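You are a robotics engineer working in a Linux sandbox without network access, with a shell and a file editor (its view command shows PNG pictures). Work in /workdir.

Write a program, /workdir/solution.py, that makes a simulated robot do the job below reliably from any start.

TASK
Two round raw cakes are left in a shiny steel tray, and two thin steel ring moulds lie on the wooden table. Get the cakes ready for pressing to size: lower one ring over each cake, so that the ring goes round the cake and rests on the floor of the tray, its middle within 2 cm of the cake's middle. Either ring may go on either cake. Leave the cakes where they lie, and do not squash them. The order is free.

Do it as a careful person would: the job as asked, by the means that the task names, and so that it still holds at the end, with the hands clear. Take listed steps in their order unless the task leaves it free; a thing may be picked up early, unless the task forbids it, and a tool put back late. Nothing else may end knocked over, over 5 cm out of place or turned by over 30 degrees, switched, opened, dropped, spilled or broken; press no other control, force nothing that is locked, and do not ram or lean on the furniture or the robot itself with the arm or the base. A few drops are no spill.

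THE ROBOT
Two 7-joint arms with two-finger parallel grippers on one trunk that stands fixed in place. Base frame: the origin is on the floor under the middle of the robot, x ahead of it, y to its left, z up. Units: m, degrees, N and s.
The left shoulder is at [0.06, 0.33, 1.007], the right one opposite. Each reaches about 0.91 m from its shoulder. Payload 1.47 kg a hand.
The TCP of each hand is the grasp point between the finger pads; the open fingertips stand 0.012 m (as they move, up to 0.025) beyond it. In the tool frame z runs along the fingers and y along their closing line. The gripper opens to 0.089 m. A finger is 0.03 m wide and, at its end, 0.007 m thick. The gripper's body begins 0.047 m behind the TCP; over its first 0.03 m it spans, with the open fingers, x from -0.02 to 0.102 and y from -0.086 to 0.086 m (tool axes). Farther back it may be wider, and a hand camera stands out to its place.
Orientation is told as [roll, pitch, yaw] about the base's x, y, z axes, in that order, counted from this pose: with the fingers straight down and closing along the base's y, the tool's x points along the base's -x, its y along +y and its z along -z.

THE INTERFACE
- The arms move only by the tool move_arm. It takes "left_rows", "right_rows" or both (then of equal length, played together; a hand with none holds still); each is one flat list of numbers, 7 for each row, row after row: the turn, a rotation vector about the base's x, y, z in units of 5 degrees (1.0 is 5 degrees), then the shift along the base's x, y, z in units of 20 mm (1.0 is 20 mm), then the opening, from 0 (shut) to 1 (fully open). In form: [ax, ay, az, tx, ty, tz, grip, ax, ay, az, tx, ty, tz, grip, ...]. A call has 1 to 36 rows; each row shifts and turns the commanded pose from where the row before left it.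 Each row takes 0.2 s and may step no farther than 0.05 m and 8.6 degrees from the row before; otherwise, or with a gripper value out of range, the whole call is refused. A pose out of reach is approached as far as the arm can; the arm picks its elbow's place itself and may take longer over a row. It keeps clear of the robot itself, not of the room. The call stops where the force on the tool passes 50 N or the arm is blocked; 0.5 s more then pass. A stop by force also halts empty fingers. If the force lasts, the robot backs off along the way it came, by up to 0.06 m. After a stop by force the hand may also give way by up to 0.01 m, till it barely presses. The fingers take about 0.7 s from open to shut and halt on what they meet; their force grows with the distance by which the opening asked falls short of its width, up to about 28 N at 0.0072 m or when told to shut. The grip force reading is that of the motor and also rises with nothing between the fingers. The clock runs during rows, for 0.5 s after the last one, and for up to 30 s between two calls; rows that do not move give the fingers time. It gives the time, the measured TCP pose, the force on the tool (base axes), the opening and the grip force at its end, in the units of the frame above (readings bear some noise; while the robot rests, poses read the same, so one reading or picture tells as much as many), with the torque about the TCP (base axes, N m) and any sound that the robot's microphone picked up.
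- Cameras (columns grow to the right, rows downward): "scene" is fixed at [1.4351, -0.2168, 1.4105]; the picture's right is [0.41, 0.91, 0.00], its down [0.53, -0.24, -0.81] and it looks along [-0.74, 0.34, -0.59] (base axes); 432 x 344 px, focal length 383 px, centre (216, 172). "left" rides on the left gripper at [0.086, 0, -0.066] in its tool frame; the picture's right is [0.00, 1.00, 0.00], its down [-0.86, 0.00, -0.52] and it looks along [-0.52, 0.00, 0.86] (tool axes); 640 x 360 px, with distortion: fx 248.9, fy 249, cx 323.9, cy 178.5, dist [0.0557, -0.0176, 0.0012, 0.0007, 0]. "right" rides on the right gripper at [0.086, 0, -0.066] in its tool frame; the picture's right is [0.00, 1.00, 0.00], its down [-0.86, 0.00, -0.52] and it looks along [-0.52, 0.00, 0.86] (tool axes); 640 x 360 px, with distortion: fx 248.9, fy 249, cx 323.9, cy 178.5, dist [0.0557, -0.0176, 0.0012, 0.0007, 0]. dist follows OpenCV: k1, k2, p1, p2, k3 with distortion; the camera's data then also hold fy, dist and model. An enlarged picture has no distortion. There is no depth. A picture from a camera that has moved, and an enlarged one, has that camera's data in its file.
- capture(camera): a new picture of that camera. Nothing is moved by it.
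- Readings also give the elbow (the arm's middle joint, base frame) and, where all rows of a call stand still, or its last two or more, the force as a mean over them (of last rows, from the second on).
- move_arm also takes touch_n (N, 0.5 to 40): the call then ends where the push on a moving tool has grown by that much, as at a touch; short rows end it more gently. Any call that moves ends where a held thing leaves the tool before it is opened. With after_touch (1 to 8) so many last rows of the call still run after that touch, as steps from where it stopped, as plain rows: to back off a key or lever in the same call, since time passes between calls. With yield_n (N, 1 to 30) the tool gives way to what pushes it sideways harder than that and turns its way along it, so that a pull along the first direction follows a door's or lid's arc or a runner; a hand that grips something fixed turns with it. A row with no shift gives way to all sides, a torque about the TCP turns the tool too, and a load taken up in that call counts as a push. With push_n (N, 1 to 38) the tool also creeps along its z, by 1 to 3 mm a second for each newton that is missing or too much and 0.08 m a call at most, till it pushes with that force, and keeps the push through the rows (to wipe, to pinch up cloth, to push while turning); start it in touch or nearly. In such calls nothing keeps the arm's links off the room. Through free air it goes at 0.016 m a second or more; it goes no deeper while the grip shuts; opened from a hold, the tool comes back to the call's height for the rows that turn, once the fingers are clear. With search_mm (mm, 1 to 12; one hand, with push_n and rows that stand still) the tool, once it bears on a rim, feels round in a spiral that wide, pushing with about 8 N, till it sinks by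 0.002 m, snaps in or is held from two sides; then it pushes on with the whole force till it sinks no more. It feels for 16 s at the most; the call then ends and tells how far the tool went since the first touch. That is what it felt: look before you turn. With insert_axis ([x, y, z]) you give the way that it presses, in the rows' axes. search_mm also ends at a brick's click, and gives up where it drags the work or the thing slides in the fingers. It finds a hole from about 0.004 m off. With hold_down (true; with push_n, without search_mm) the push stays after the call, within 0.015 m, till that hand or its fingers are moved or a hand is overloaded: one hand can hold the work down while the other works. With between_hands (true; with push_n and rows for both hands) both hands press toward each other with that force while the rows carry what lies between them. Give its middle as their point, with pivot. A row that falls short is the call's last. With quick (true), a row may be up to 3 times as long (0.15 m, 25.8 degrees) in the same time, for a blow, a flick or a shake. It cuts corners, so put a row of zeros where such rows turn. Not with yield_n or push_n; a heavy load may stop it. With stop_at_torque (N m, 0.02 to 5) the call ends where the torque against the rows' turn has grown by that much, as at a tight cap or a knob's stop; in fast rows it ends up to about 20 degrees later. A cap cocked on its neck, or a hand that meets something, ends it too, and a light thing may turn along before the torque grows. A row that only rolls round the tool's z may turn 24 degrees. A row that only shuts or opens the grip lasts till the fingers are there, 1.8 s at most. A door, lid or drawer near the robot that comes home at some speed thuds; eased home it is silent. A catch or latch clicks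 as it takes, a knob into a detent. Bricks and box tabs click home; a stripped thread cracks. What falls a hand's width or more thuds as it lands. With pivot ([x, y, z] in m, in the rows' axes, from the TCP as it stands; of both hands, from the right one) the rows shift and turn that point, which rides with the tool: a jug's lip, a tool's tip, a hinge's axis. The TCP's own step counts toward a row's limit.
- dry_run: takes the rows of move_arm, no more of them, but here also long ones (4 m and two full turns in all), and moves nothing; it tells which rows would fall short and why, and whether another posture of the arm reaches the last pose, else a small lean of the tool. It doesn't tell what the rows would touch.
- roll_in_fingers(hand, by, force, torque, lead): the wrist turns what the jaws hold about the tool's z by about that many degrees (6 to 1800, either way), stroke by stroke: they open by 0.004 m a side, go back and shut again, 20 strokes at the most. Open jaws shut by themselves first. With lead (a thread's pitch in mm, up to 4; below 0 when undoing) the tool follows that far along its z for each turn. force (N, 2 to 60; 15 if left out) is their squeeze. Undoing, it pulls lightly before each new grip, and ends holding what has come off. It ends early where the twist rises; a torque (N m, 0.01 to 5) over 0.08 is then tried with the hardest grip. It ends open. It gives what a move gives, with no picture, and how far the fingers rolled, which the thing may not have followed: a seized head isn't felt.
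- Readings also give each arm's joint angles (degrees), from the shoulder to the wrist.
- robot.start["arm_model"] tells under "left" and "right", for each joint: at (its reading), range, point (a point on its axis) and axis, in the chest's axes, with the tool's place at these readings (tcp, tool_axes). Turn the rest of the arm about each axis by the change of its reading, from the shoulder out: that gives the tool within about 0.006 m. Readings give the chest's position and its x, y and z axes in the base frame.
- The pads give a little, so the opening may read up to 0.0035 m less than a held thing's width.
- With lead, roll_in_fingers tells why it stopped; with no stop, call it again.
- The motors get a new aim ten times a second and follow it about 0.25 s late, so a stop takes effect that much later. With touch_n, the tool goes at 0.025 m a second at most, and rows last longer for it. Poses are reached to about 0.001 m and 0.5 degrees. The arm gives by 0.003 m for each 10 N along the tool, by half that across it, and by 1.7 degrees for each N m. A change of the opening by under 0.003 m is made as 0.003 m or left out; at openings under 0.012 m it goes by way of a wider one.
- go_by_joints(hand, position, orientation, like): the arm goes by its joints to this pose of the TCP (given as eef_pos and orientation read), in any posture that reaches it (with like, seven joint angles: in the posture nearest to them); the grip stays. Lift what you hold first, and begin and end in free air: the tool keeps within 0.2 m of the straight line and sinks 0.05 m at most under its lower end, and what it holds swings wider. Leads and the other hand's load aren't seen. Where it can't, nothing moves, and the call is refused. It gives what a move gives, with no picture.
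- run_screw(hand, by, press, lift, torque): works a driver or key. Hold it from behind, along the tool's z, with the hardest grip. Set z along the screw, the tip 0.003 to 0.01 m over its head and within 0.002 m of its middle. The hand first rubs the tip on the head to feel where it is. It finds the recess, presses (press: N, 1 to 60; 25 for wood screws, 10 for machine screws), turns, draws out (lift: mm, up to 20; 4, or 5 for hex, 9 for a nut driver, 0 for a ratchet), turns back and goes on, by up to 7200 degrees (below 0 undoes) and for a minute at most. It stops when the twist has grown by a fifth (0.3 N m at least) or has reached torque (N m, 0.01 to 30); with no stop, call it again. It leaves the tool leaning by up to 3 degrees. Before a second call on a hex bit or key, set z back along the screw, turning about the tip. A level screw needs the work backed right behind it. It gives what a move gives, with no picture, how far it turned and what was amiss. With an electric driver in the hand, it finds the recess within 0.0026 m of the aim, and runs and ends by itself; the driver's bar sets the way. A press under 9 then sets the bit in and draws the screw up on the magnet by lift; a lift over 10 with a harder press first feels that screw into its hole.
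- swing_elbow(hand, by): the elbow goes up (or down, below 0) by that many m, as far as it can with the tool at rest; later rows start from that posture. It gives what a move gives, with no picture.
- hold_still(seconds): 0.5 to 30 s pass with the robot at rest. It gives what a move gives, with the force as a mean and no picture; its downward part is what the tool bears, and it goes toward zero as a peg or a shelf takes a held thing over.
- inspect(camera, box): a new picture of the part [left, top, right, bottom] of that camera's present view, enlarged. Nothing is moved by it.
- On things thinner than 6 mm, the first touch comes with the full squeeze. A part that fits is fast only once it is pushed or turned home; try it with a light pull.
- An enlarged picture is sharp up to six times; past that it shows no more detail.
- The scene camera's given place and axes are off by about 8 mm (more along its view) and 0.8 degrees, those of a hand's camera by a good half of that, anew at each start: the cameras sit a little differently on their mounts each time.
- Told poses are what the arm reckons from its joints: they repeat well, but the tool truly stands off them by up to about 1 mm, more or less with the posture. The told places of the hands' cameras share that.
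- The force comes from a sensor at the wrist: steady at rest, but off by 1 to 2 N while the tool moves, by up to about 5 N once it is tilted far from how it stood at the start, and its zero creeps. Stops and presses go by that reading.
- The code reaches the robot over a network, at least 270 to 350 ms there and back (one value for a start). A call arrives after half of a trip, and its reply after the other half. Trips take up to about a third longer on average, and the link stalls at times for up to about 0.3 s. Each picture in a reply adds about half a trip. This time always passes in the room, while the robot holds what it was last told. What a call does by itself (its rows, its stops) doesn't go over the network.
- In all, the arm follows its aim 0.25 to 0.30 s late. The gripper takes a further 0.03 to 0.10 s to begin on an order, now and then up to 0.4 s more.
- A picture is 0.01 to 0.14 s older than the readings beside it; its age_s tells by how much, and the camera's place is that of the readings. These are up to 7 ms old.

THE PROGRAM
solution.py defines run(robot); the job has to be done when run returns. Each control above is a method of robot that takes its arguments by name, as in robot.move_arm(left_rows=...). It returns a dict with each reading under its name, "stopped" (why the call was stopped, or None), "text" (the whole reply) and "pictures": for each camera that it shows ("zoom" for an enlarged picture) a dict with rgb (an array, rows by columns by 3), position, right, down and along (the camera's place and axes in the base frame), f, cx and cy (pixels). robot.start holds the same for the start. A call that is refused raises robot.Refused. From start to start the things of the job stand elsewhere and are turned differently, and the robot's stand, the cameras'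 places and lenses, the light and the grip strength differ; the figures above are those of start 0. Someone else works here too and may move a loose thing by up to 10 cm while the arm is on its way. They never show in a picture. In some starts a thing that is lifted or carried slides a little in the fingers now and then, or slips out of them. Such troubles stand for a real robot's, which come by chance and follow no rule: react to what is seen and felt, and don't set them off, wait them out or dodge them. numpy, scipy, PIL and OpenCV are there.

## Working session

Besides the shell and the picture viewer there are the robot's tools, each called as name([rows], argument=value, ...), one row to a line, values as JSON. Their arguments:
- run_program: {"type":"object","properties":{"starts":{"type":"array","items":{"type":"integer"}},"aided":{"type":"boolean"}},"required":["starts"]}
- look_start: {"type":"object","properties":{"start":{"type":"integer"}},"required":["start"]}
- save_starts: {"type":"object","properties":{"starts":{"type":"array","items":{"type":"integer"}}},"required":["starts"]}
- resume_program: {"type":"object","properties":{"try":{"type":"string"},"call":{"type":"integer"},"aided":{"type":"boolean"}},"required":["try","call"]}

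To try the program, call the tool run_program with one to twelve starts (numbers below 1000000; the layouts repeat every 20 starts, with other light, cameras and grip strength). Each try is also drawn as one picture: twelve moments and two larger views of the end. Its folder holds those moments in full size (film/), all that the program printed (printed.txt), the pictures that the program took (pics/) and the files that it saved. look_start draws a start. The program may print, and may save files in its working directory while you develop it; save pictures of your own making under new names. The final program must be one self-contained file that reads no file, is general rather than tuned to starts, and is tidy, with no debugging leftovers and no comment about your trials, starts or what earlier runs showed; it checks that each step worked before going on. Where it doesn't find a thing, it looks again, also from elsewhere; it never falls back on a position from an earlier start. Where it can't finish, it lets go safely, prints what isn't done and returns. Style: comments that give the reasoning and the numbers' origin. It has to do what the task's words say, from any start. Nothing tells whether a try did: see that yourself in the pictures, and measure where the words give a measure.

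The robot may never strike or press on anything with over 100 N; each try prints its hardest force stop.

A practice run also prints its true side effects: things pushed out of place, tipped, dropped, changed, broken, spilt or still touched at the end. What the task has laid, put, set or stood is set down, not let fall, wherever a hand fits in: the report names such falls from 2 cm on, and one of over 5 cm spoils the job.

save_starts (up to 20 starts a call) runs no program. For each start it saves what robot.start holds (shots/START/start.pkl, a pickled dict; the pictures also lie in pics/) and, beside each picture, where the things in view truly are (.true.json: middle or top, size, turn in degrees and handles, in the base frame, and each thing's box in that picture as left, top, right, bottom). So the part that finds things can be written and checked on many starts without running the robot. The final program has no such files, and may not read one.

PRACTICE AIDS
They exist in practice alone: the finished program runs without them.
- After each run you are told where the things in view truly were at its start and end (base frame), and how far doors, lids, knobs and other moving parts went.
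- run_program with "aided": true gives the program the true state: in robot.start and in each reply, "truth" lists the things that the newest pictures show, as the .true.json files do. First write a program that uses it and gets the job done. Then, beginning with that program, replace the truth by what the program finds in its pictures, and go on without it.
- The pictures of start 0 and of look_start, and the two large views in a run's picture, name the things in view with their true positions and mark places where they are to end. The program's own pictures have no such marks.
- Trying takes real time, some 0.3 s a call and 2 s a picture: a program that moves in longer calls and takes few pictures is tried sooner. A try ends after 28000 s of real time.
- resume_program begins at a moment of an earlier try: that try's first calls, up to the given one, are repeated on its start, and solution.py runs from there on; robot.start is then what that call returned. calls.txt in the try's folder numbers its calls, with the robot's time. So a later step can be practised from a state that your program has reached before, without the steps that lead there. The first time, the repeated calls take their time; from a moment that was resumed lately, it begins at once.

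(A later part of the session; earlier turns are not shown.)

View /workdir/dev/ov_scene.png

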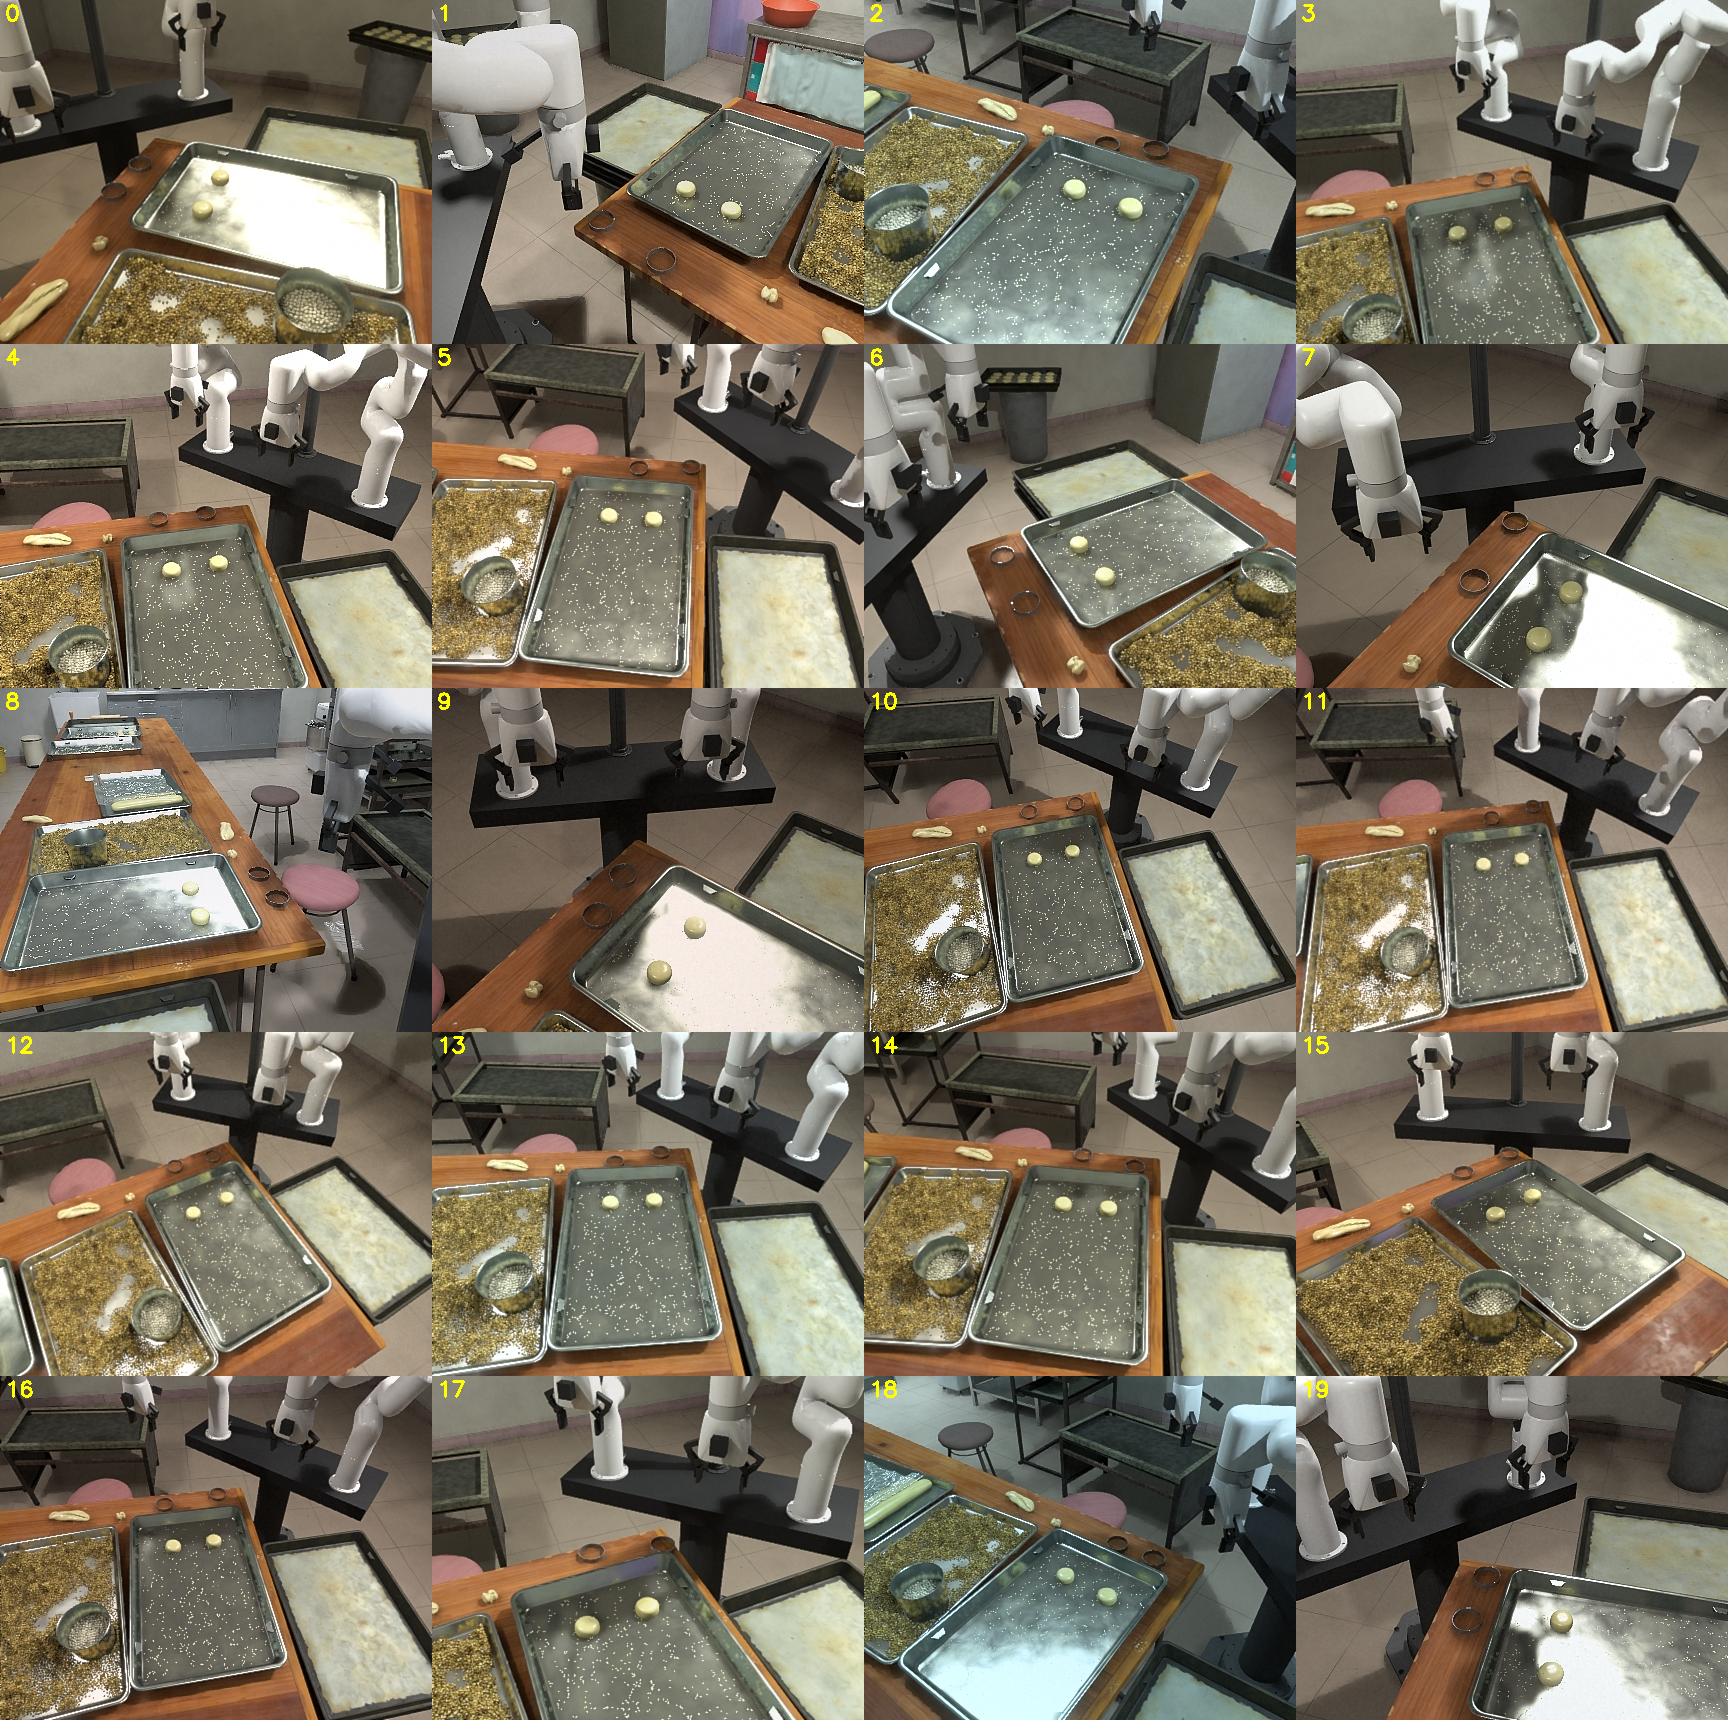

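View /workdir/dev/ov_left0.png

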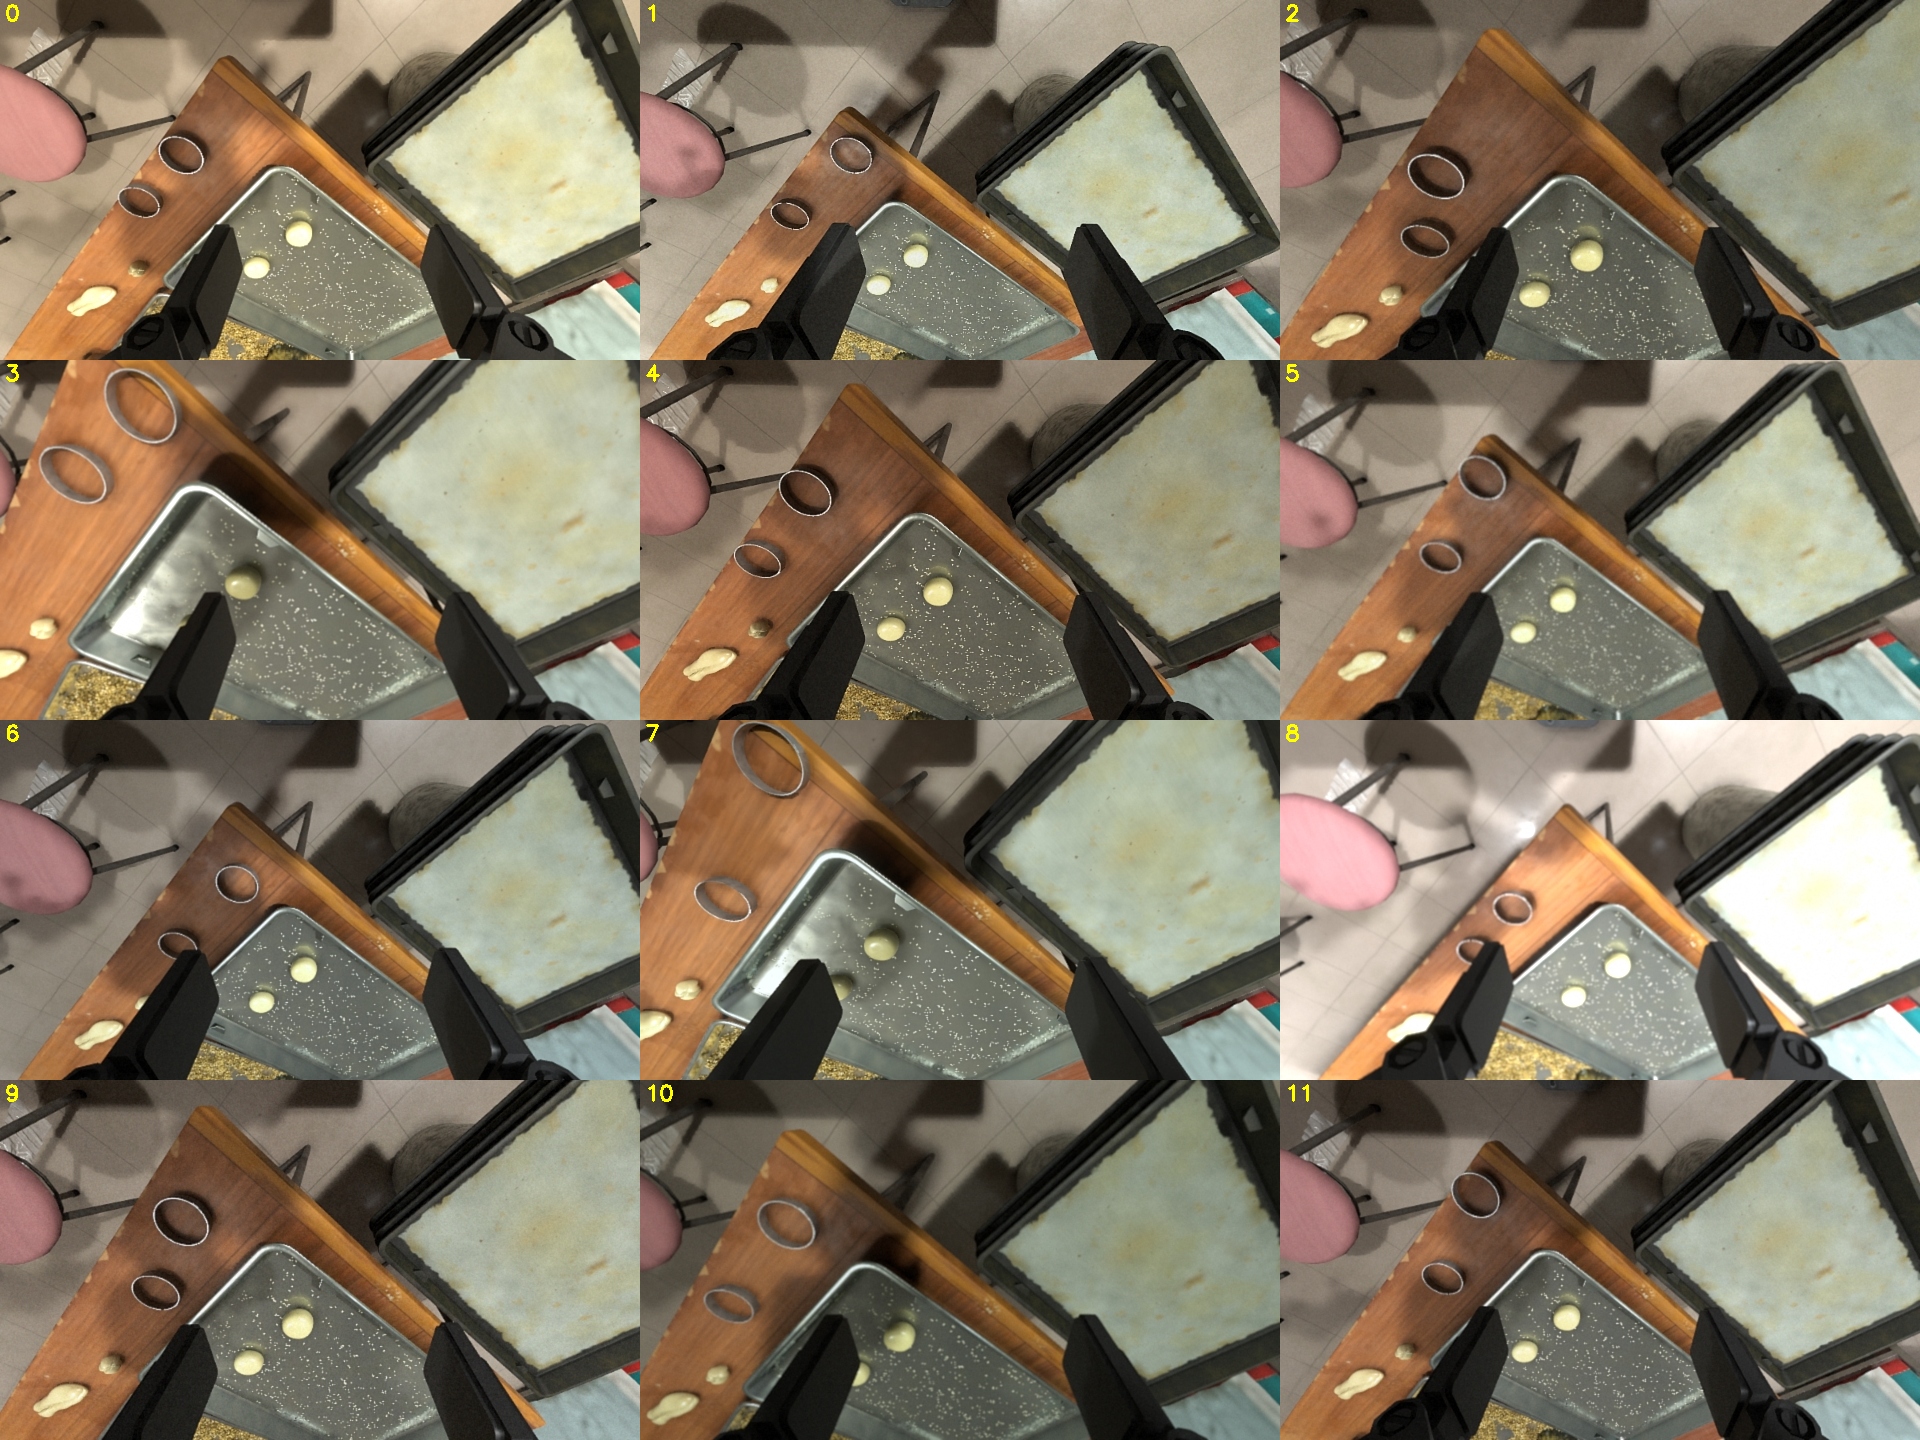

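View /workdir/dev/ov_right0.png

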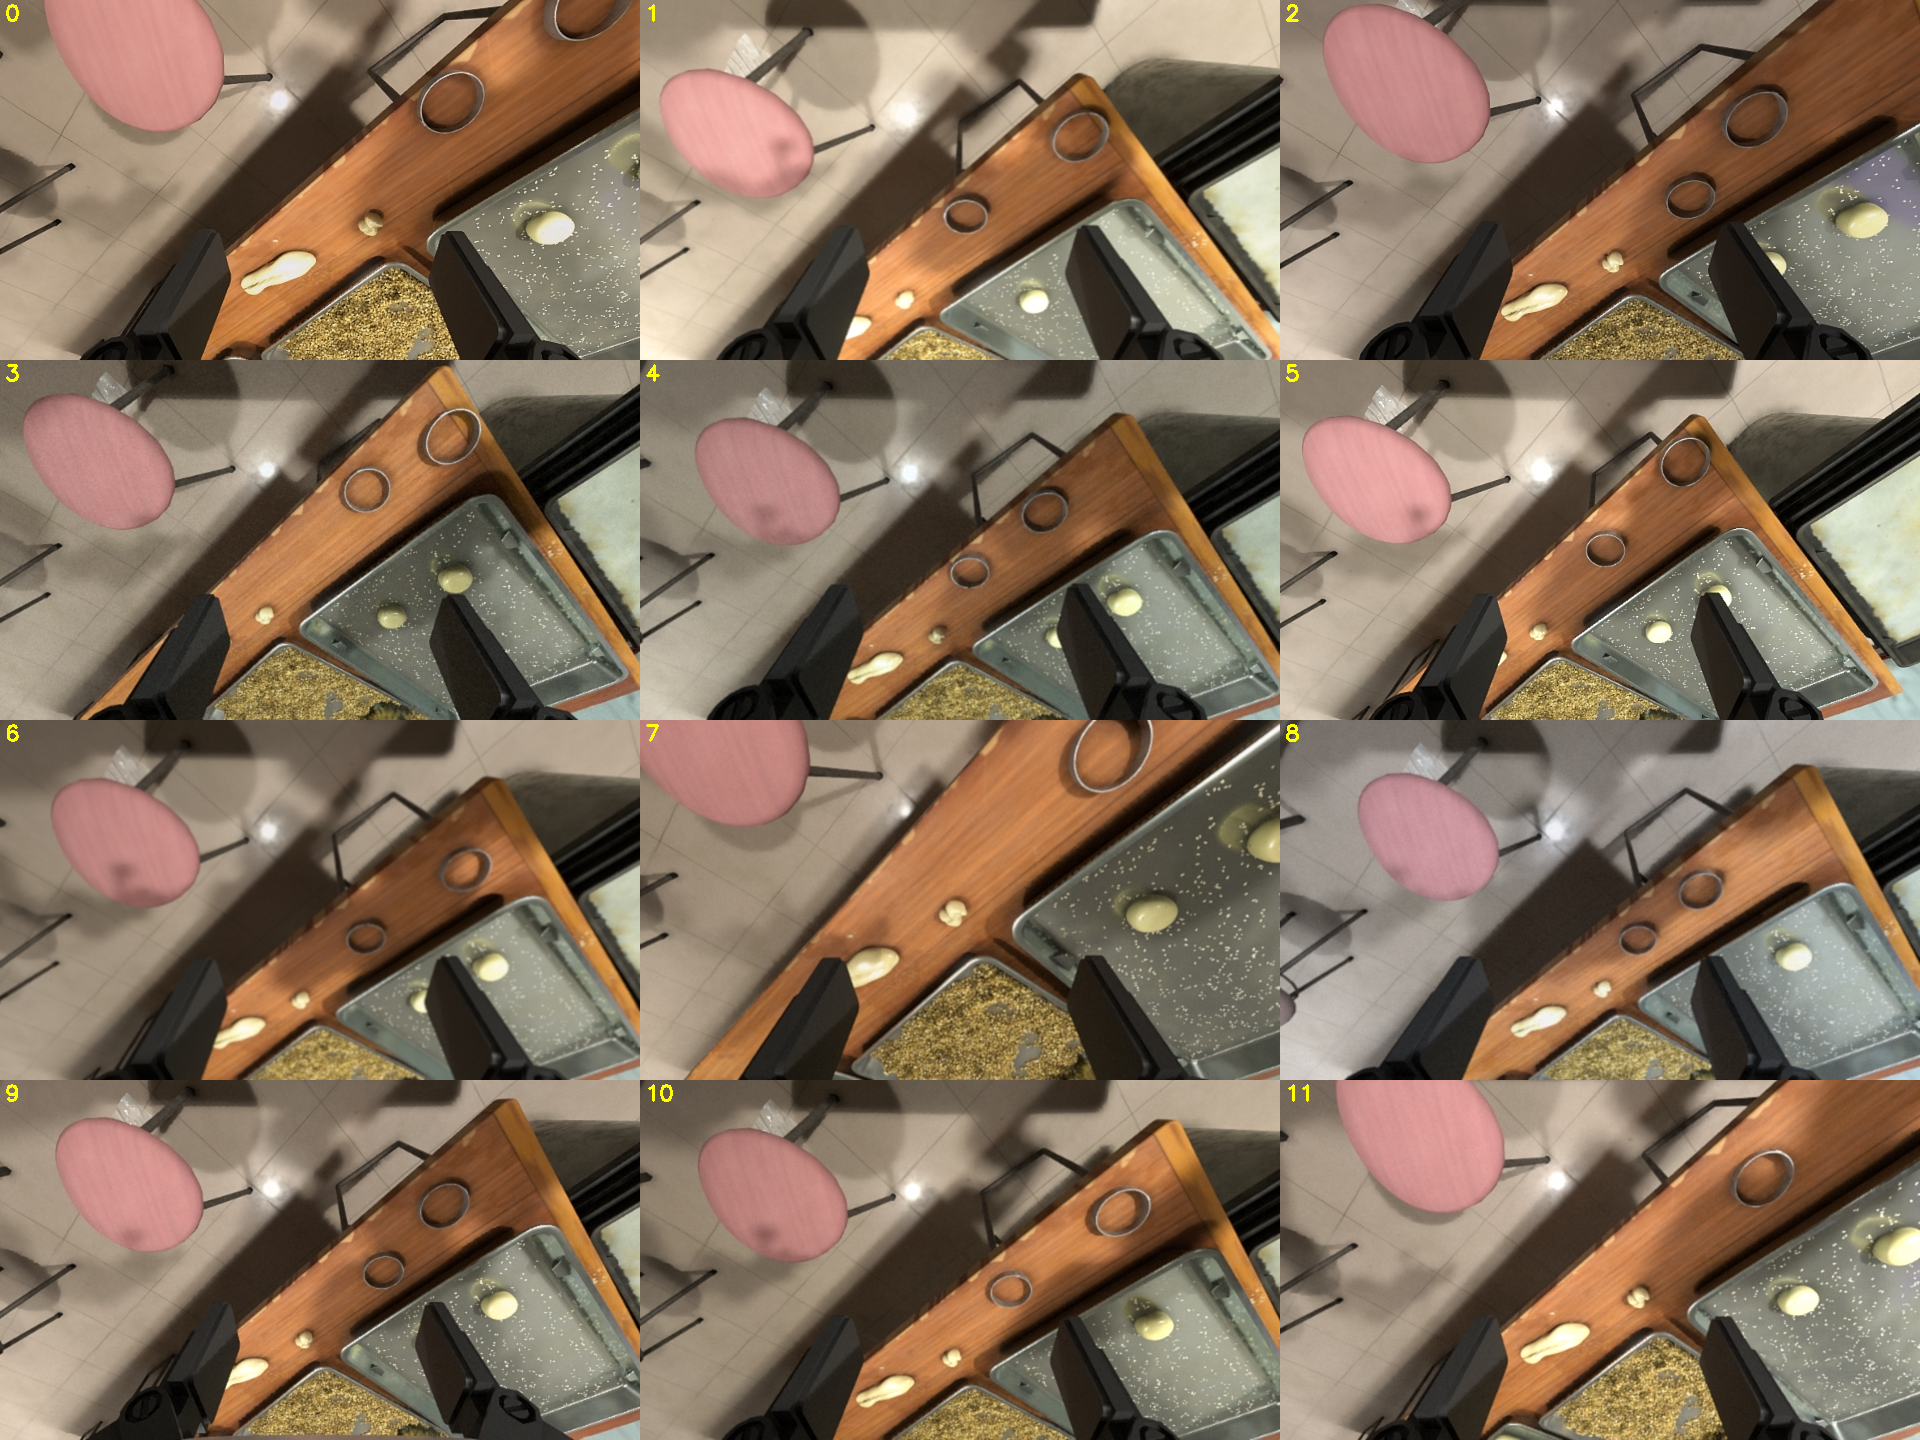

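```bash
cd /workdir; ls; python3 -c "
import numpy, scipy, cv2, PIL; print(numpy.__version__, scipy.__version__, cv2.__version__, PIL.__version__)"
```

```text
dev
pics
shots
start0
2.3.5 1.16.1 4.12.0 12.3.0
```

```bash
cd /workdir; cat > dev/mount.py <<'E'
import pickle,json,numpy as np
from scipy.spatial.transform import Rotation as Ro
R0=np.diag([-1.,1,-1])
np.set_printoptions(precision=4,suppress=True,linewidth=200)
for s in range(20):
    d=pickle.load(open(f'shots/{s}/start.pkl','rb'))
    for h in ['left','right']:
        R=Ro.from_euler('xyz',d[h+'_orientation'],degrees=True).as_matrix()@R0
        p=d['pictures'][h]
        m=d['arm_model'][h]
        P=np.array(m['point'])
        print(s,h,R.T@(p['position']-d[h+'_eef_pos']),R.T@p['along'],p['f'],p['cx'],p['dist'][:2],d[h+'_width'],np.round(d[h+'_joint angles']),round(np.linalg.norm(P[6]-m['tcp']),4))
E
python3 dev/mount.py
python3 - <<'E'
import cv2,numpy as np
ims=[cv2.resize(cv2.imread(f'/workdir/shots/{s}/pics/000_scene.png')[y:y+200,x:x+200],None,fx=3,fy=3,interpolation=cv2.INTER_CUBIC) for s,x,y in [(1,30,20),(7,0,30),(8,232,0)]]
cv2.imwrite('/workdir/dev/a.png',np.hstack(ims))
E
```

```text
0 left [ 0.086   0.0003 -0.0663] [-0.5167 -0.0004  0.8562] 248.9 323.9 [ 0.0557 -0.0176] 0.0888 [  58.  -26.  -32.  121.  -13.   81. -149.] 0.1498
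0 right [ 0.0863  0.0008 -0.0664] [-0.517  -0.0003  0.856 ] 248.9 323.9 [ 0.0557 -0.0176] 0.0888 [ -48.   31.   71.   93.  -30.   78. -153.] 0.1498
1 left [ 0.086   0.0001 -0.066 ] [-0.5184  0.002   0.8551] 248.9 323.9 [ 0.0557 -0.0176] 0.0888 [  60.  -28.  -22.  121.  -10.   86. -139.] 0.1498
1 right [ 0.0862  0.0005 -0.0665] [-0.517   0.0015  0.856 ] 248.9 323.9 [ 0.0557 -0.0176] 0.0888 [  66.  -21.  -38.  126.  -13.   71. -146.] 0.1498
2 left [ 0.0859 -0.0003 -0.0656] [-0.5164 -0.0013  0.8564] 248.9 323.9 [ 0.0557 -0.0176] 0.0888 [  34.   -6.   -5.  121.   -0.   65. -151.] 0.1498
2 right [ 0.0862 -0.0002 -0.0666] [-0.5163 -0.0016  0.8564] 248.9 323.9 [ 0.0557 -0.0176] 0.0888 [  98.  -33.  -76.  114.  -33.   77. -147.] 0.1498
3 left [ 0.0861  0.0003 -0.0663] [-0.5159  0.0006  0.8567] 248.9 323.9 [ 0.0557 -0.0176] 0.0888 [  77.  -15.  -52.  120.  -12.   70. -149.] 0.1498
3 right [ 0.0866  0.0006 -0.0661] [-0.5162 -0.0005  0.8565] 248.9 323.9 [ 0.0557 -0.0176] 0.0888 [  66.  -20.  -36.  117.  -12.   80. -147.] 0.1498
4 left [ 0.0866 -0.0003 -0.0662] [-0.5174 -0.0004  0.8557] 248.9 323.9 [ 0.0557 -0.0176] 0.0888 [  47.  -10.  -18.  114.   -3.   75. -150.] 0.1498
4 right [ 0.0864 -0.0008 -0.0664] [-0.5165  0.      0.8562] 248.9 323.9 [ 0.0557 -0.0176] 0.0888 [  89.  -41.  -51.  122.  -31.   87. -132.] 0.1498
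5 left [ 0.0861  0.0004 -0.0663] [-0.516  -0.0002  0.8566] 248.9 323.9 [ 0.0557 -0.0176] 0.0888 [  50.  -16.  -12.  114.   -3.   82. -141.] 0.1498
5 right [ 0.0869  0.0004 -0.0662] [-0.5167 -0.      0.8561] 248.9 323.9 [ 0.0557 -0.0176] 0.0888 [  91.  -39.  -52.  120.  -30.   87. -132.] 0.1498
6 left [ 0.0863 -0.0003 -0.0662] [-0.516  -0.0001  0.8566] 248.9 323.9 [ 0.0557 -0.0176] 0.0888 [  44.  -22.   -9.  121.   -3.   80. -144.] 0.1498
6 right [ 0.0858  0.     -0.0661] [-0.516   0.0005  0.8566] 248.9 323.9 [ 0.0557 -0.0176] 0.0888 [  65.  -30.  -38.  126.  -18.   79. -146.] 0.1498
7 left [ 0.086  -0.0003 -0.0664] [-0.5162  0.0001  0.8565] 248.9 323.9 [ 0.0557 -0.0176] 0.0888 [  71.  -31.  -42.  127.  -21.   77. -143.] 0.1498
7 right [ 0.0861  0.0001 -0.0664] [-0.5162  0.0003  0.8565] 248.9 323.9 [ 0.0557 -0.0176] 0.0888 [ -50.   31.   73.   97.  -30.   76. -152.] 0.1498
8 left [ 0.0869 -0.0003 -0.0659] [-0.5176  0.0003  0.8556] 248.9 323.9 [ 0.0557 -0.0176] 0.0888 [  44.  -21.   -9.  120.   -3.   82. -144.] 0.1498
8 right [ 0.0861 -0.0004 -0.0662] [-0.5173 -0.0001  0.8558] 248.9 323.9 [ 0.0557 -0.0176] 0.0888 [  92.  -38.  -53.  119.  -29.   87. -132.] 0.1498
9 left [ 0.0862  0.0005 -0.0664] [-0.5158 -0.0005  0.8567] 248.9 323.9 [ 0.0557 -0.0176] 0.0888 [  38.   -9.  -10.  117.   -2.   72. -151.] 0.1498
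9 right [ 0.0854  0.0003 -0.064 ] [-0.5161  0.0008  0.8565] 248.9 323.9 [ 0.0557 -0.0176] 0.0888 [  92.  -35.  -59.  116.  -30.   84. -139.] 0.1498
10 left [ 0.0866 -0.0004 -0.066 ] [-0.5156 -0.0006  0.8569] 248.9 323.9 [ 0.0557 -0.0176] 0.0889 [  72.  -27.  -44.  127.  -19.   74. -143.] 0.1498
10 right [ 0.0861 -0.0001 -0.0661] [-0.5153 -0.0015  0.857 ] 248.9 323.9 [ 0.0557 -0.0176] 0.0889 [  87.  -41.  -56.  123.  -33.   84. -137.] 0.1498
11 left [ 0.0867 -0.0001 -0.0663] [-0.5164 -0.001   0.8563] 248.9 323.9 [ 0.0557 -0.0176] 0.089 [  44.  -21.   -8.  120.   -3.   80. -144.] 0.1498
11 right [ 0.087  -0.0006 -0.0663] [-0.5168 -0.0017  0.8561] 248.9 323.9 [ 0.0557 -0.0176] 0.089 [ 108.  -54.  -76.   99.  -52.   96. -147.] 0.1498
12 left [ 0.0865  0.0005 -0.0663] [-0.5157  0.001   0.8568] 248.9 323.9 [ 0.0557 -0.0176] 0.0887 [  39.  -12.  -13.  123.   -3.   69. -153.] 0.1498
12 right [ 0.0871  0.0003 -0.0664] [-0.516   0.0007  0.8566] 248.9 323.9 [ 0.0557 -0.0176] 0.0887 [  66.  -26.  -37.  123.  -16.   78. -146.] 0.1498
13 left [ 0.0866 -0.0003 -0.0662] [-0.5152 -0.0008  0.8571] 248.9 323.9 [ 0.0557 -0.0176] 0.0888 [  51.  -15.  -25.  126.   -6.   68. -151.] 0.1498
13 right [ 0.0862 -0.0003 -0.0664] [-0.5156 -0.0025  0.8568] 248.9 323.9 [ 0.0557 -0.0176] 0.0888 [ 100.  -28.  -74.  119.  -28.   72. -143.] 0.1498
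14 left [ 0.0863  0.0005 -0.0662] [-0.5172 -0.0027  0.8559] 248.9 323.9 [ 0.0557 -0.0176] 0.0888 [  76.  -23.  -52.  125.  -19.   71. -147.] 0.1498
14 right [ 0.0866  0.0004 -0.0664] [-0.5163 -0.0022  0.8564] 248.9 323.9 [ 0.0557 -0.0176] 0.0888 [  65.  -16.  -35.  113.   -9.   80. -147.] 0.1498
15 left [ 0.0863  0.     -0.066 ] [-0.5187  0.0001  0.855 ] 248.9 323.9 [ 0.0557 -0.0176] 0.0889 [  75.  -20.  -48.  116.  -15.   79. -148.] 0.1498
15 right [ 0.0864  0.0006 -0.0665] [-0.5184  0.0004  0.8551] 248.9 323.9 [ 0.0557 -0.0176] 0.0889 [  66.  -25.  -38.  126.  -16.   75. -146.] 0.1498
16 left [ 0.0866  0.0004 -0.066 ] [-0.519   0.0007  0.8548] 248.9 323.9 [ 0.0557 -0.0176] 0.0888 [  72.  -25.  -42.  122.  -17.   77. -143.] 0.1498
16 right [ 0.0868  0.0004 -0.0663] [-0.518  -0.0004  0.8554] 248.9 323.9 [ 0.0557 -0.0176] 0.0888 [ 105.  -49.  -76.  106.  -47.   90. -144.] 0.1498
17 left [ 0.0865 -0.0003 -0.0662] [-0.5187  0.002   0.855 ] 248.9 323.9 [ 0.0557 -0.0176] 0.0888 [  48.  -11.  -20.  120.   -4.   71. -151.] 0.1498
17 right [ 0.0862 -0.     -0.0663] [-0.5182  0.0016  0.8553] 248.9 323.9 [ 0.0557 -0.0176] 0.0888 [  90.  -40.  -50.  118.  -30.   90. -133.] 0.1498
18 left [ 0.0862  0.0001 -0.0663] [-0.5165  0.0003  0.8563] 248.9 323.9 [ 0.0557 -0.0176] 0.0888 [  48.  -12.  -20.  122.   -4.   70. -151.] 0.1498
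18 right [ 0.0867  0.0004 -0.0659] [-0.517   0.0005  0.856 ] 248.9 323.9 [ 0.0557 -0.0176] 0.0888 [  64.  -32.  -36.  124.  -18.   83. -146.] 0.1498
19 left [ 0.0862  0.0005 -0.0663] [-0.5164 -0.0002  0.8563] 248.9 323.9 [ 0.0557 -0.0176] 0.0888 [  34.   -7.   -4.  114.   -0.   73. -150.] 0.1498
19 right [ 0.0868  0.0005 -0.0666] [-0.5161  0.0007  0.8566] 248.9 323.9 [ 0.0557 -0.0176] 0.0888 [  89.  -37.  -57.  118.  -31.   86. -140.] 0.1498
```

View /workdir/dev/a.png

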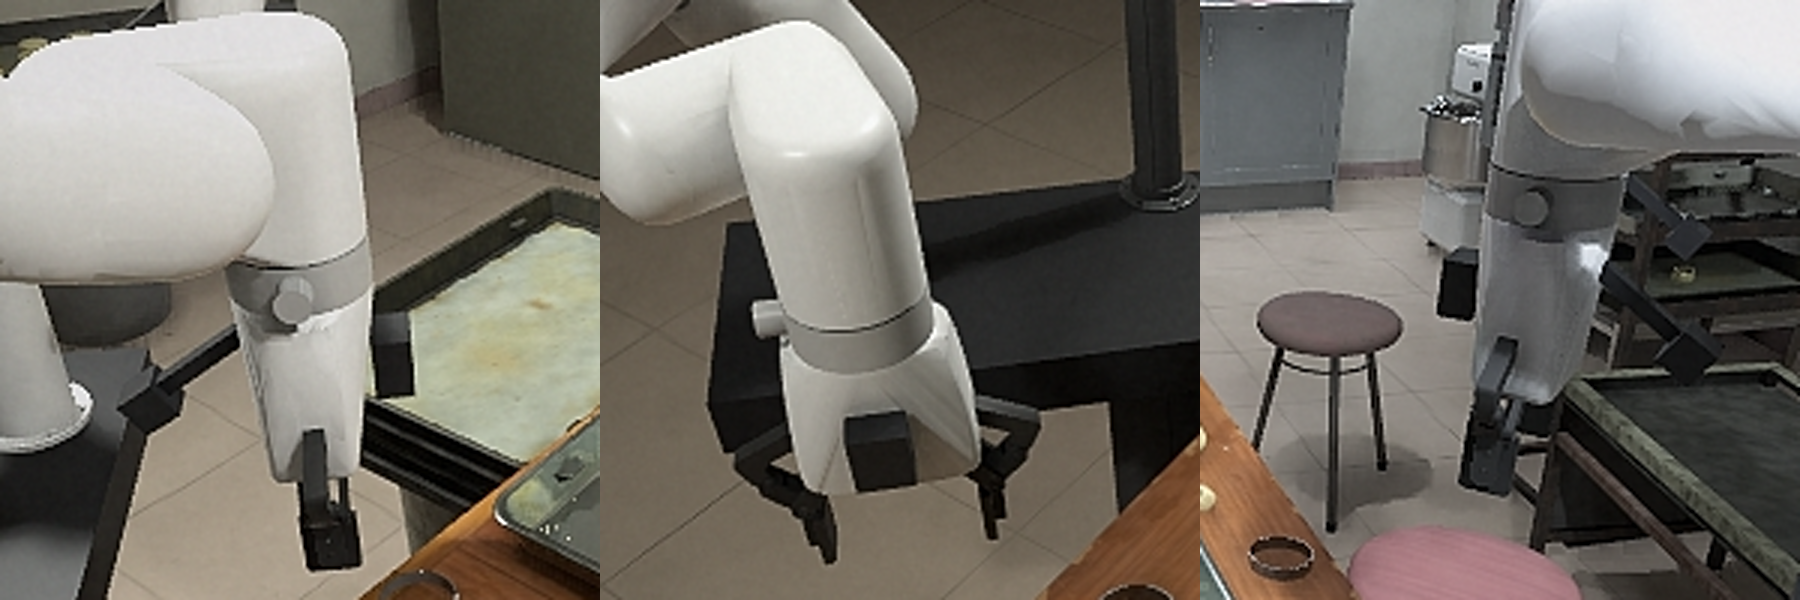

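```bash
cd /workdir; cat > solution.py <<'E'
import numpy as np, json, pickle
from scipy.spatial.transform import Rotation as Ro
R0=np.diag([-1.,1,-1])
SH={'left':np.array([0.06,0.33]),'right':np.array([0.06,-0.33])}
def axes(head,tilt):
    h=np.array([np.cos(np.radians(head)),np.sin(np.radians(head)),0]);u=np.array([0,0,1.]);t=np.radians(tilt)
    z=np.sin(t)*h-np.cos(t)*u;x=np.cos(t)*h+np.sin(t)*u
    return np.column_stack([x,np.cross(z,x),z])
class Arm:
    def __init__(s,robot,hand):
        s.r=robot;s.h=hand;s.last=robot.start;s.grip=1.0
    def pos(s): return np.array(s.last[s.h+'_eef_pos'])
    def rot(s): return Ro.from_euler('xyz',s.last[s.h+'_orientation'],degrees=True).as_matrix()@R0
    def move(s,p=None,R=None,grip=None,step=0.04,hold=0,**kw):
        d=np.zeros(3) if p is None else np.array(p)-s.pos()
        w=np.zeros(3) if R is None else Ro.from_matrix(R@s.rot().T).as_rotvec(degrees=True)
        if grip is not None: s.grip=grip
        n=int(max(1,np.ceil(np.linalg.norm(d)/step),np.ceil(np.linalg.norm(w)/8)))
        rows=[*(w/n/5),*(d/n/0.02),s.grip]*n+[0,0,0,0,0,0,s.grip]*hold
        s.last=s.r.move_arm(**{s.h+'_rows':[float(v) for v in rows]},**kw)
        l=s.last
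        print('t',l['t'],'goal',None if p is None else np.round(p,4),'at',l[s.h+'_eef_pos'],l[s.h+'_orientation'],'F',l[s.h+'_wrist_force'],'w',l[s.h+'_width'],l[s.h+'_gripper_force'],'q',l[s.h+'_joint angles'],'stop',l['stopped'],list(l.get('pictures',{})))
        return l
def run(robot):
    print(json.dumps(robot.start['truth'])[:3000])
    tr=robot.start['truth']
    if isinstance(tr,dict): tr=tr['things']
    rings=[np.array(t['centre']) for t in tr if t['name']=='ring mould']
    cakes=[np.array(t['centre']) for t in tr if t['name']=='raw cake']
    a=Arm(robot,'right')
    R=axes(35,31)
    l=a.move([0.55,-0.08,1.03],R)
    print(l['text'])
    robot.capture(camera='right');robot.capture(camera='scene')
    for ring,cake in zip(rings,cakes):
        h=np.array([np.cos(np.radians(35)),np.sin(np.radians(35)),0])
        a.move([ring[0],ring[1],0.86],R); robot.capture(camera='right')
        a.move([ring[0],ring[1],0.81],R); robot.capture(camera='right')
        l=a.move([ring[0],ring[1],0.775],R,step=0.004,touch_n=4); print(l['text'])
        z=a.pos()[2]
        robot.capture(camera='right')
        a.move([ring[0],ring[1],z+0.0075],R)
        l=a.move(grip=0.0); print(l['text'])
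        robot.capture(camera='right')
        c=robot.capture(camera='scene')
        a.move([ring[0],ring[1],z+0.075],R); c=robot.capture(camera='right'); print(c['truth'])
        a.move([cake[0],cake[1],z+0.075],R); c=robot.capture(camera='right'); print(c['truth'])
        a.move([cake[0],cake[1],z+0.048],R); c=robot.capture(camera='right'); print(c['truth'])
        l=a.move([cake[0],cake[1],z],R,step=0.003,touch_n=4); print(l['text'])
        c=robot.capture(camera='right')
        a.move(grip=1.0)
        a.move([cake[0],cake[1],z+0.09],R); c=robot.capture(camera='right'); print(c['truth'])
E
```

```text
(no output)
```

run_program(starts=[0], aided=true)

```text
start 0: the program ran to its end; ended at 62 s after 45 calls; force stops 0; side effects: none; picture: runs/002_start0/film.png
truly, at the start (base frame, m): ring mould middle [0.501, -0.021, 0.767], turned 77.0 degrees; tray bottom top [0.841, 0.217, 0.763], turned -44.0 degrees; ring mould middle [0.594, -0.123, 0.767], turned -51.0 degrees; raw cake middle [0.671, 0.159, 0.777]; raw cake middle [0.771, 0.059, 0.775]; dough lump middle [0.772, -0.195, 0.771]; dough strip middle [0.884, -0.345, 0.769]
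truly, at the end (base frame, m): ring mould middle [0.672, 0.159, 0.77], turned 77.0 degrees; tray bottom top [0.841, 0.217, 0.763], turned -44.0 degrees; ring mould middle [0.771, 0.059, 0.77], turned -51.0 degrees; raw cake middle [0.671, 0.159, 0.777]; raw cake middle [0.771, 0.059, 0.775]; steel tray middle [0.841, 0.217, 0.783], turned -44.0 degrees; dough lump middle [0.772, -0.195, 0.771]; steel cup middle [1.15, 0.102, 0.815], turned -45.0 degrees; filling tray middle [1.163, -0.053, 0.776], turned -40.0 degrees; dough strip middle [0.884, -0.345, 0.769]
, 1.2899]
right_eef_pos: [0.7704, 0.0592, 0.7891]
right_orientation: [0.2, 31.0, -145.2]
right_wrist_force: [0.1, 0.1, 0.6]
right_wrist_torque: [-0.01, 0.05, 0.01]
right_width: 0.0668
right_gripper_force: 27.9
right_joint angles: [-128.3, -77.5, 126.7, 52.2, 74.3, 43.7, -35.5]
right_elbow: [0.2749, -0.126, 1.0399]
right joints allow a turn about the tool's z of: [210.0, -140.0]
chest position: [-0.0, -0.0, 1.007]
chest axes: [[1.0, 0.0, 0.0], [0.0, 1.0, 0.0], [0.0, 0.0, 1.0]]
stopped in row 17 (right hand): the force on the tool changed by as much as was asked; the commanded pose now lies on the row's line, as far along as the tool got
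t 59.7 goal None at [0.7704, 0.0592, 0.789] [0.2, 31.0, -145.1] F [0.0, -0.3, 0.0] w 0.0888 0.0 q [-128.3, -77.5, 126.7, 52.2, 74.3, 43.7, -35.5] stop None []
t 61.0 goal [0.771  0.059  0.8683] at [0.7705, 0.0588, 0.8681] [-0.3, 31.2, -145.3] F [0.0, -0.3, 0.1] w 0.0888 0.1 q [-127.2, -70.8, 122.9, 53.4, 71.4, 50.3, -33.4] stop None []
[{'name': 'ring mould', 'centre': [0.672, 0.159, 0.77], 'size': [0.067, 0.067, 0.014], 'yaw': 77.0, 'tilt': 0, 'foot_top_z': [0.763, 0.777]}, {'name': 'tray bottom', 'top': [0.841, 0.217, 0.763], 'size': [0.342, 0.542], 'yaw': -44.0}, {'name': 'ring mould', 'centre': [0.771, 0.059, 0.77], 'size': [0.067, 0.067, 0.014], 'yaw': -51.0, 'tilt': 0, 'foot_top_z': [0.763, 0.777]}, {'name': 'raw cake', 'centre': [0.671, 0.159, 0.777], 'corners': [[0.684, 0.181, 0.777], [0.649, 0.173, 0.778], [0.658, 0.138, 0.778], [0.694, 0.146, 0.778]], 'top_z': 0.791}, {'name': 'raw cake', 'centre': [0.771, 0.059, 0.775], 'corners': [[0.79, 0.078, 0.776], [0.755, 0.081, 0.776], [0.752, 0.044, 0.777], [0.788, 0.041, 0.777]], 'top_z': 0.788}, {'name': 'steel tray', 'centre': [0.841, 0.217, 0.783], 'size': [0.4, 0.6, 0.046], 'yaw': -44.0, 'tilt': 0, 'foot_top_z': [0.76, 0.806]}, {'name': 'dough lump', 'centre': [0.772, -0.195, 0.771], 'corners': [[0.788, -0.188, 0.766], [0.774, -0.178, 0.771], [0.756, -0.192, 0.771], [0.771, -0.212, 0.771]], 'top_z': 0.782}, {'name': 'steel cup', 'centre': [1.15, 0.102, 0.815], 'size': [0.131, 0.128, 0.102], 'yaw': -45.0, 'tilt': 0, 'foot_top_z': [0.763, 0.866]}, {'name': 'filling tray', 'centre': [1.163, -0.053, 0.776], 'size': [0.396, 0.596, 0.032], 'yaw': -40.0, 'tilt': 0, 'foot_top_z': [0.76, 0.792]}, {'name': 'dough strip', 'centre': [0.884, -0.345, 0.769], 'corners': [[0.865, -0.282, 0.765], [0.838, -0.304, 0.767], [0.914, -0.412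, 0.771], [0.935, -0.39, 0.766]], 'top_z': 0.782}]
```

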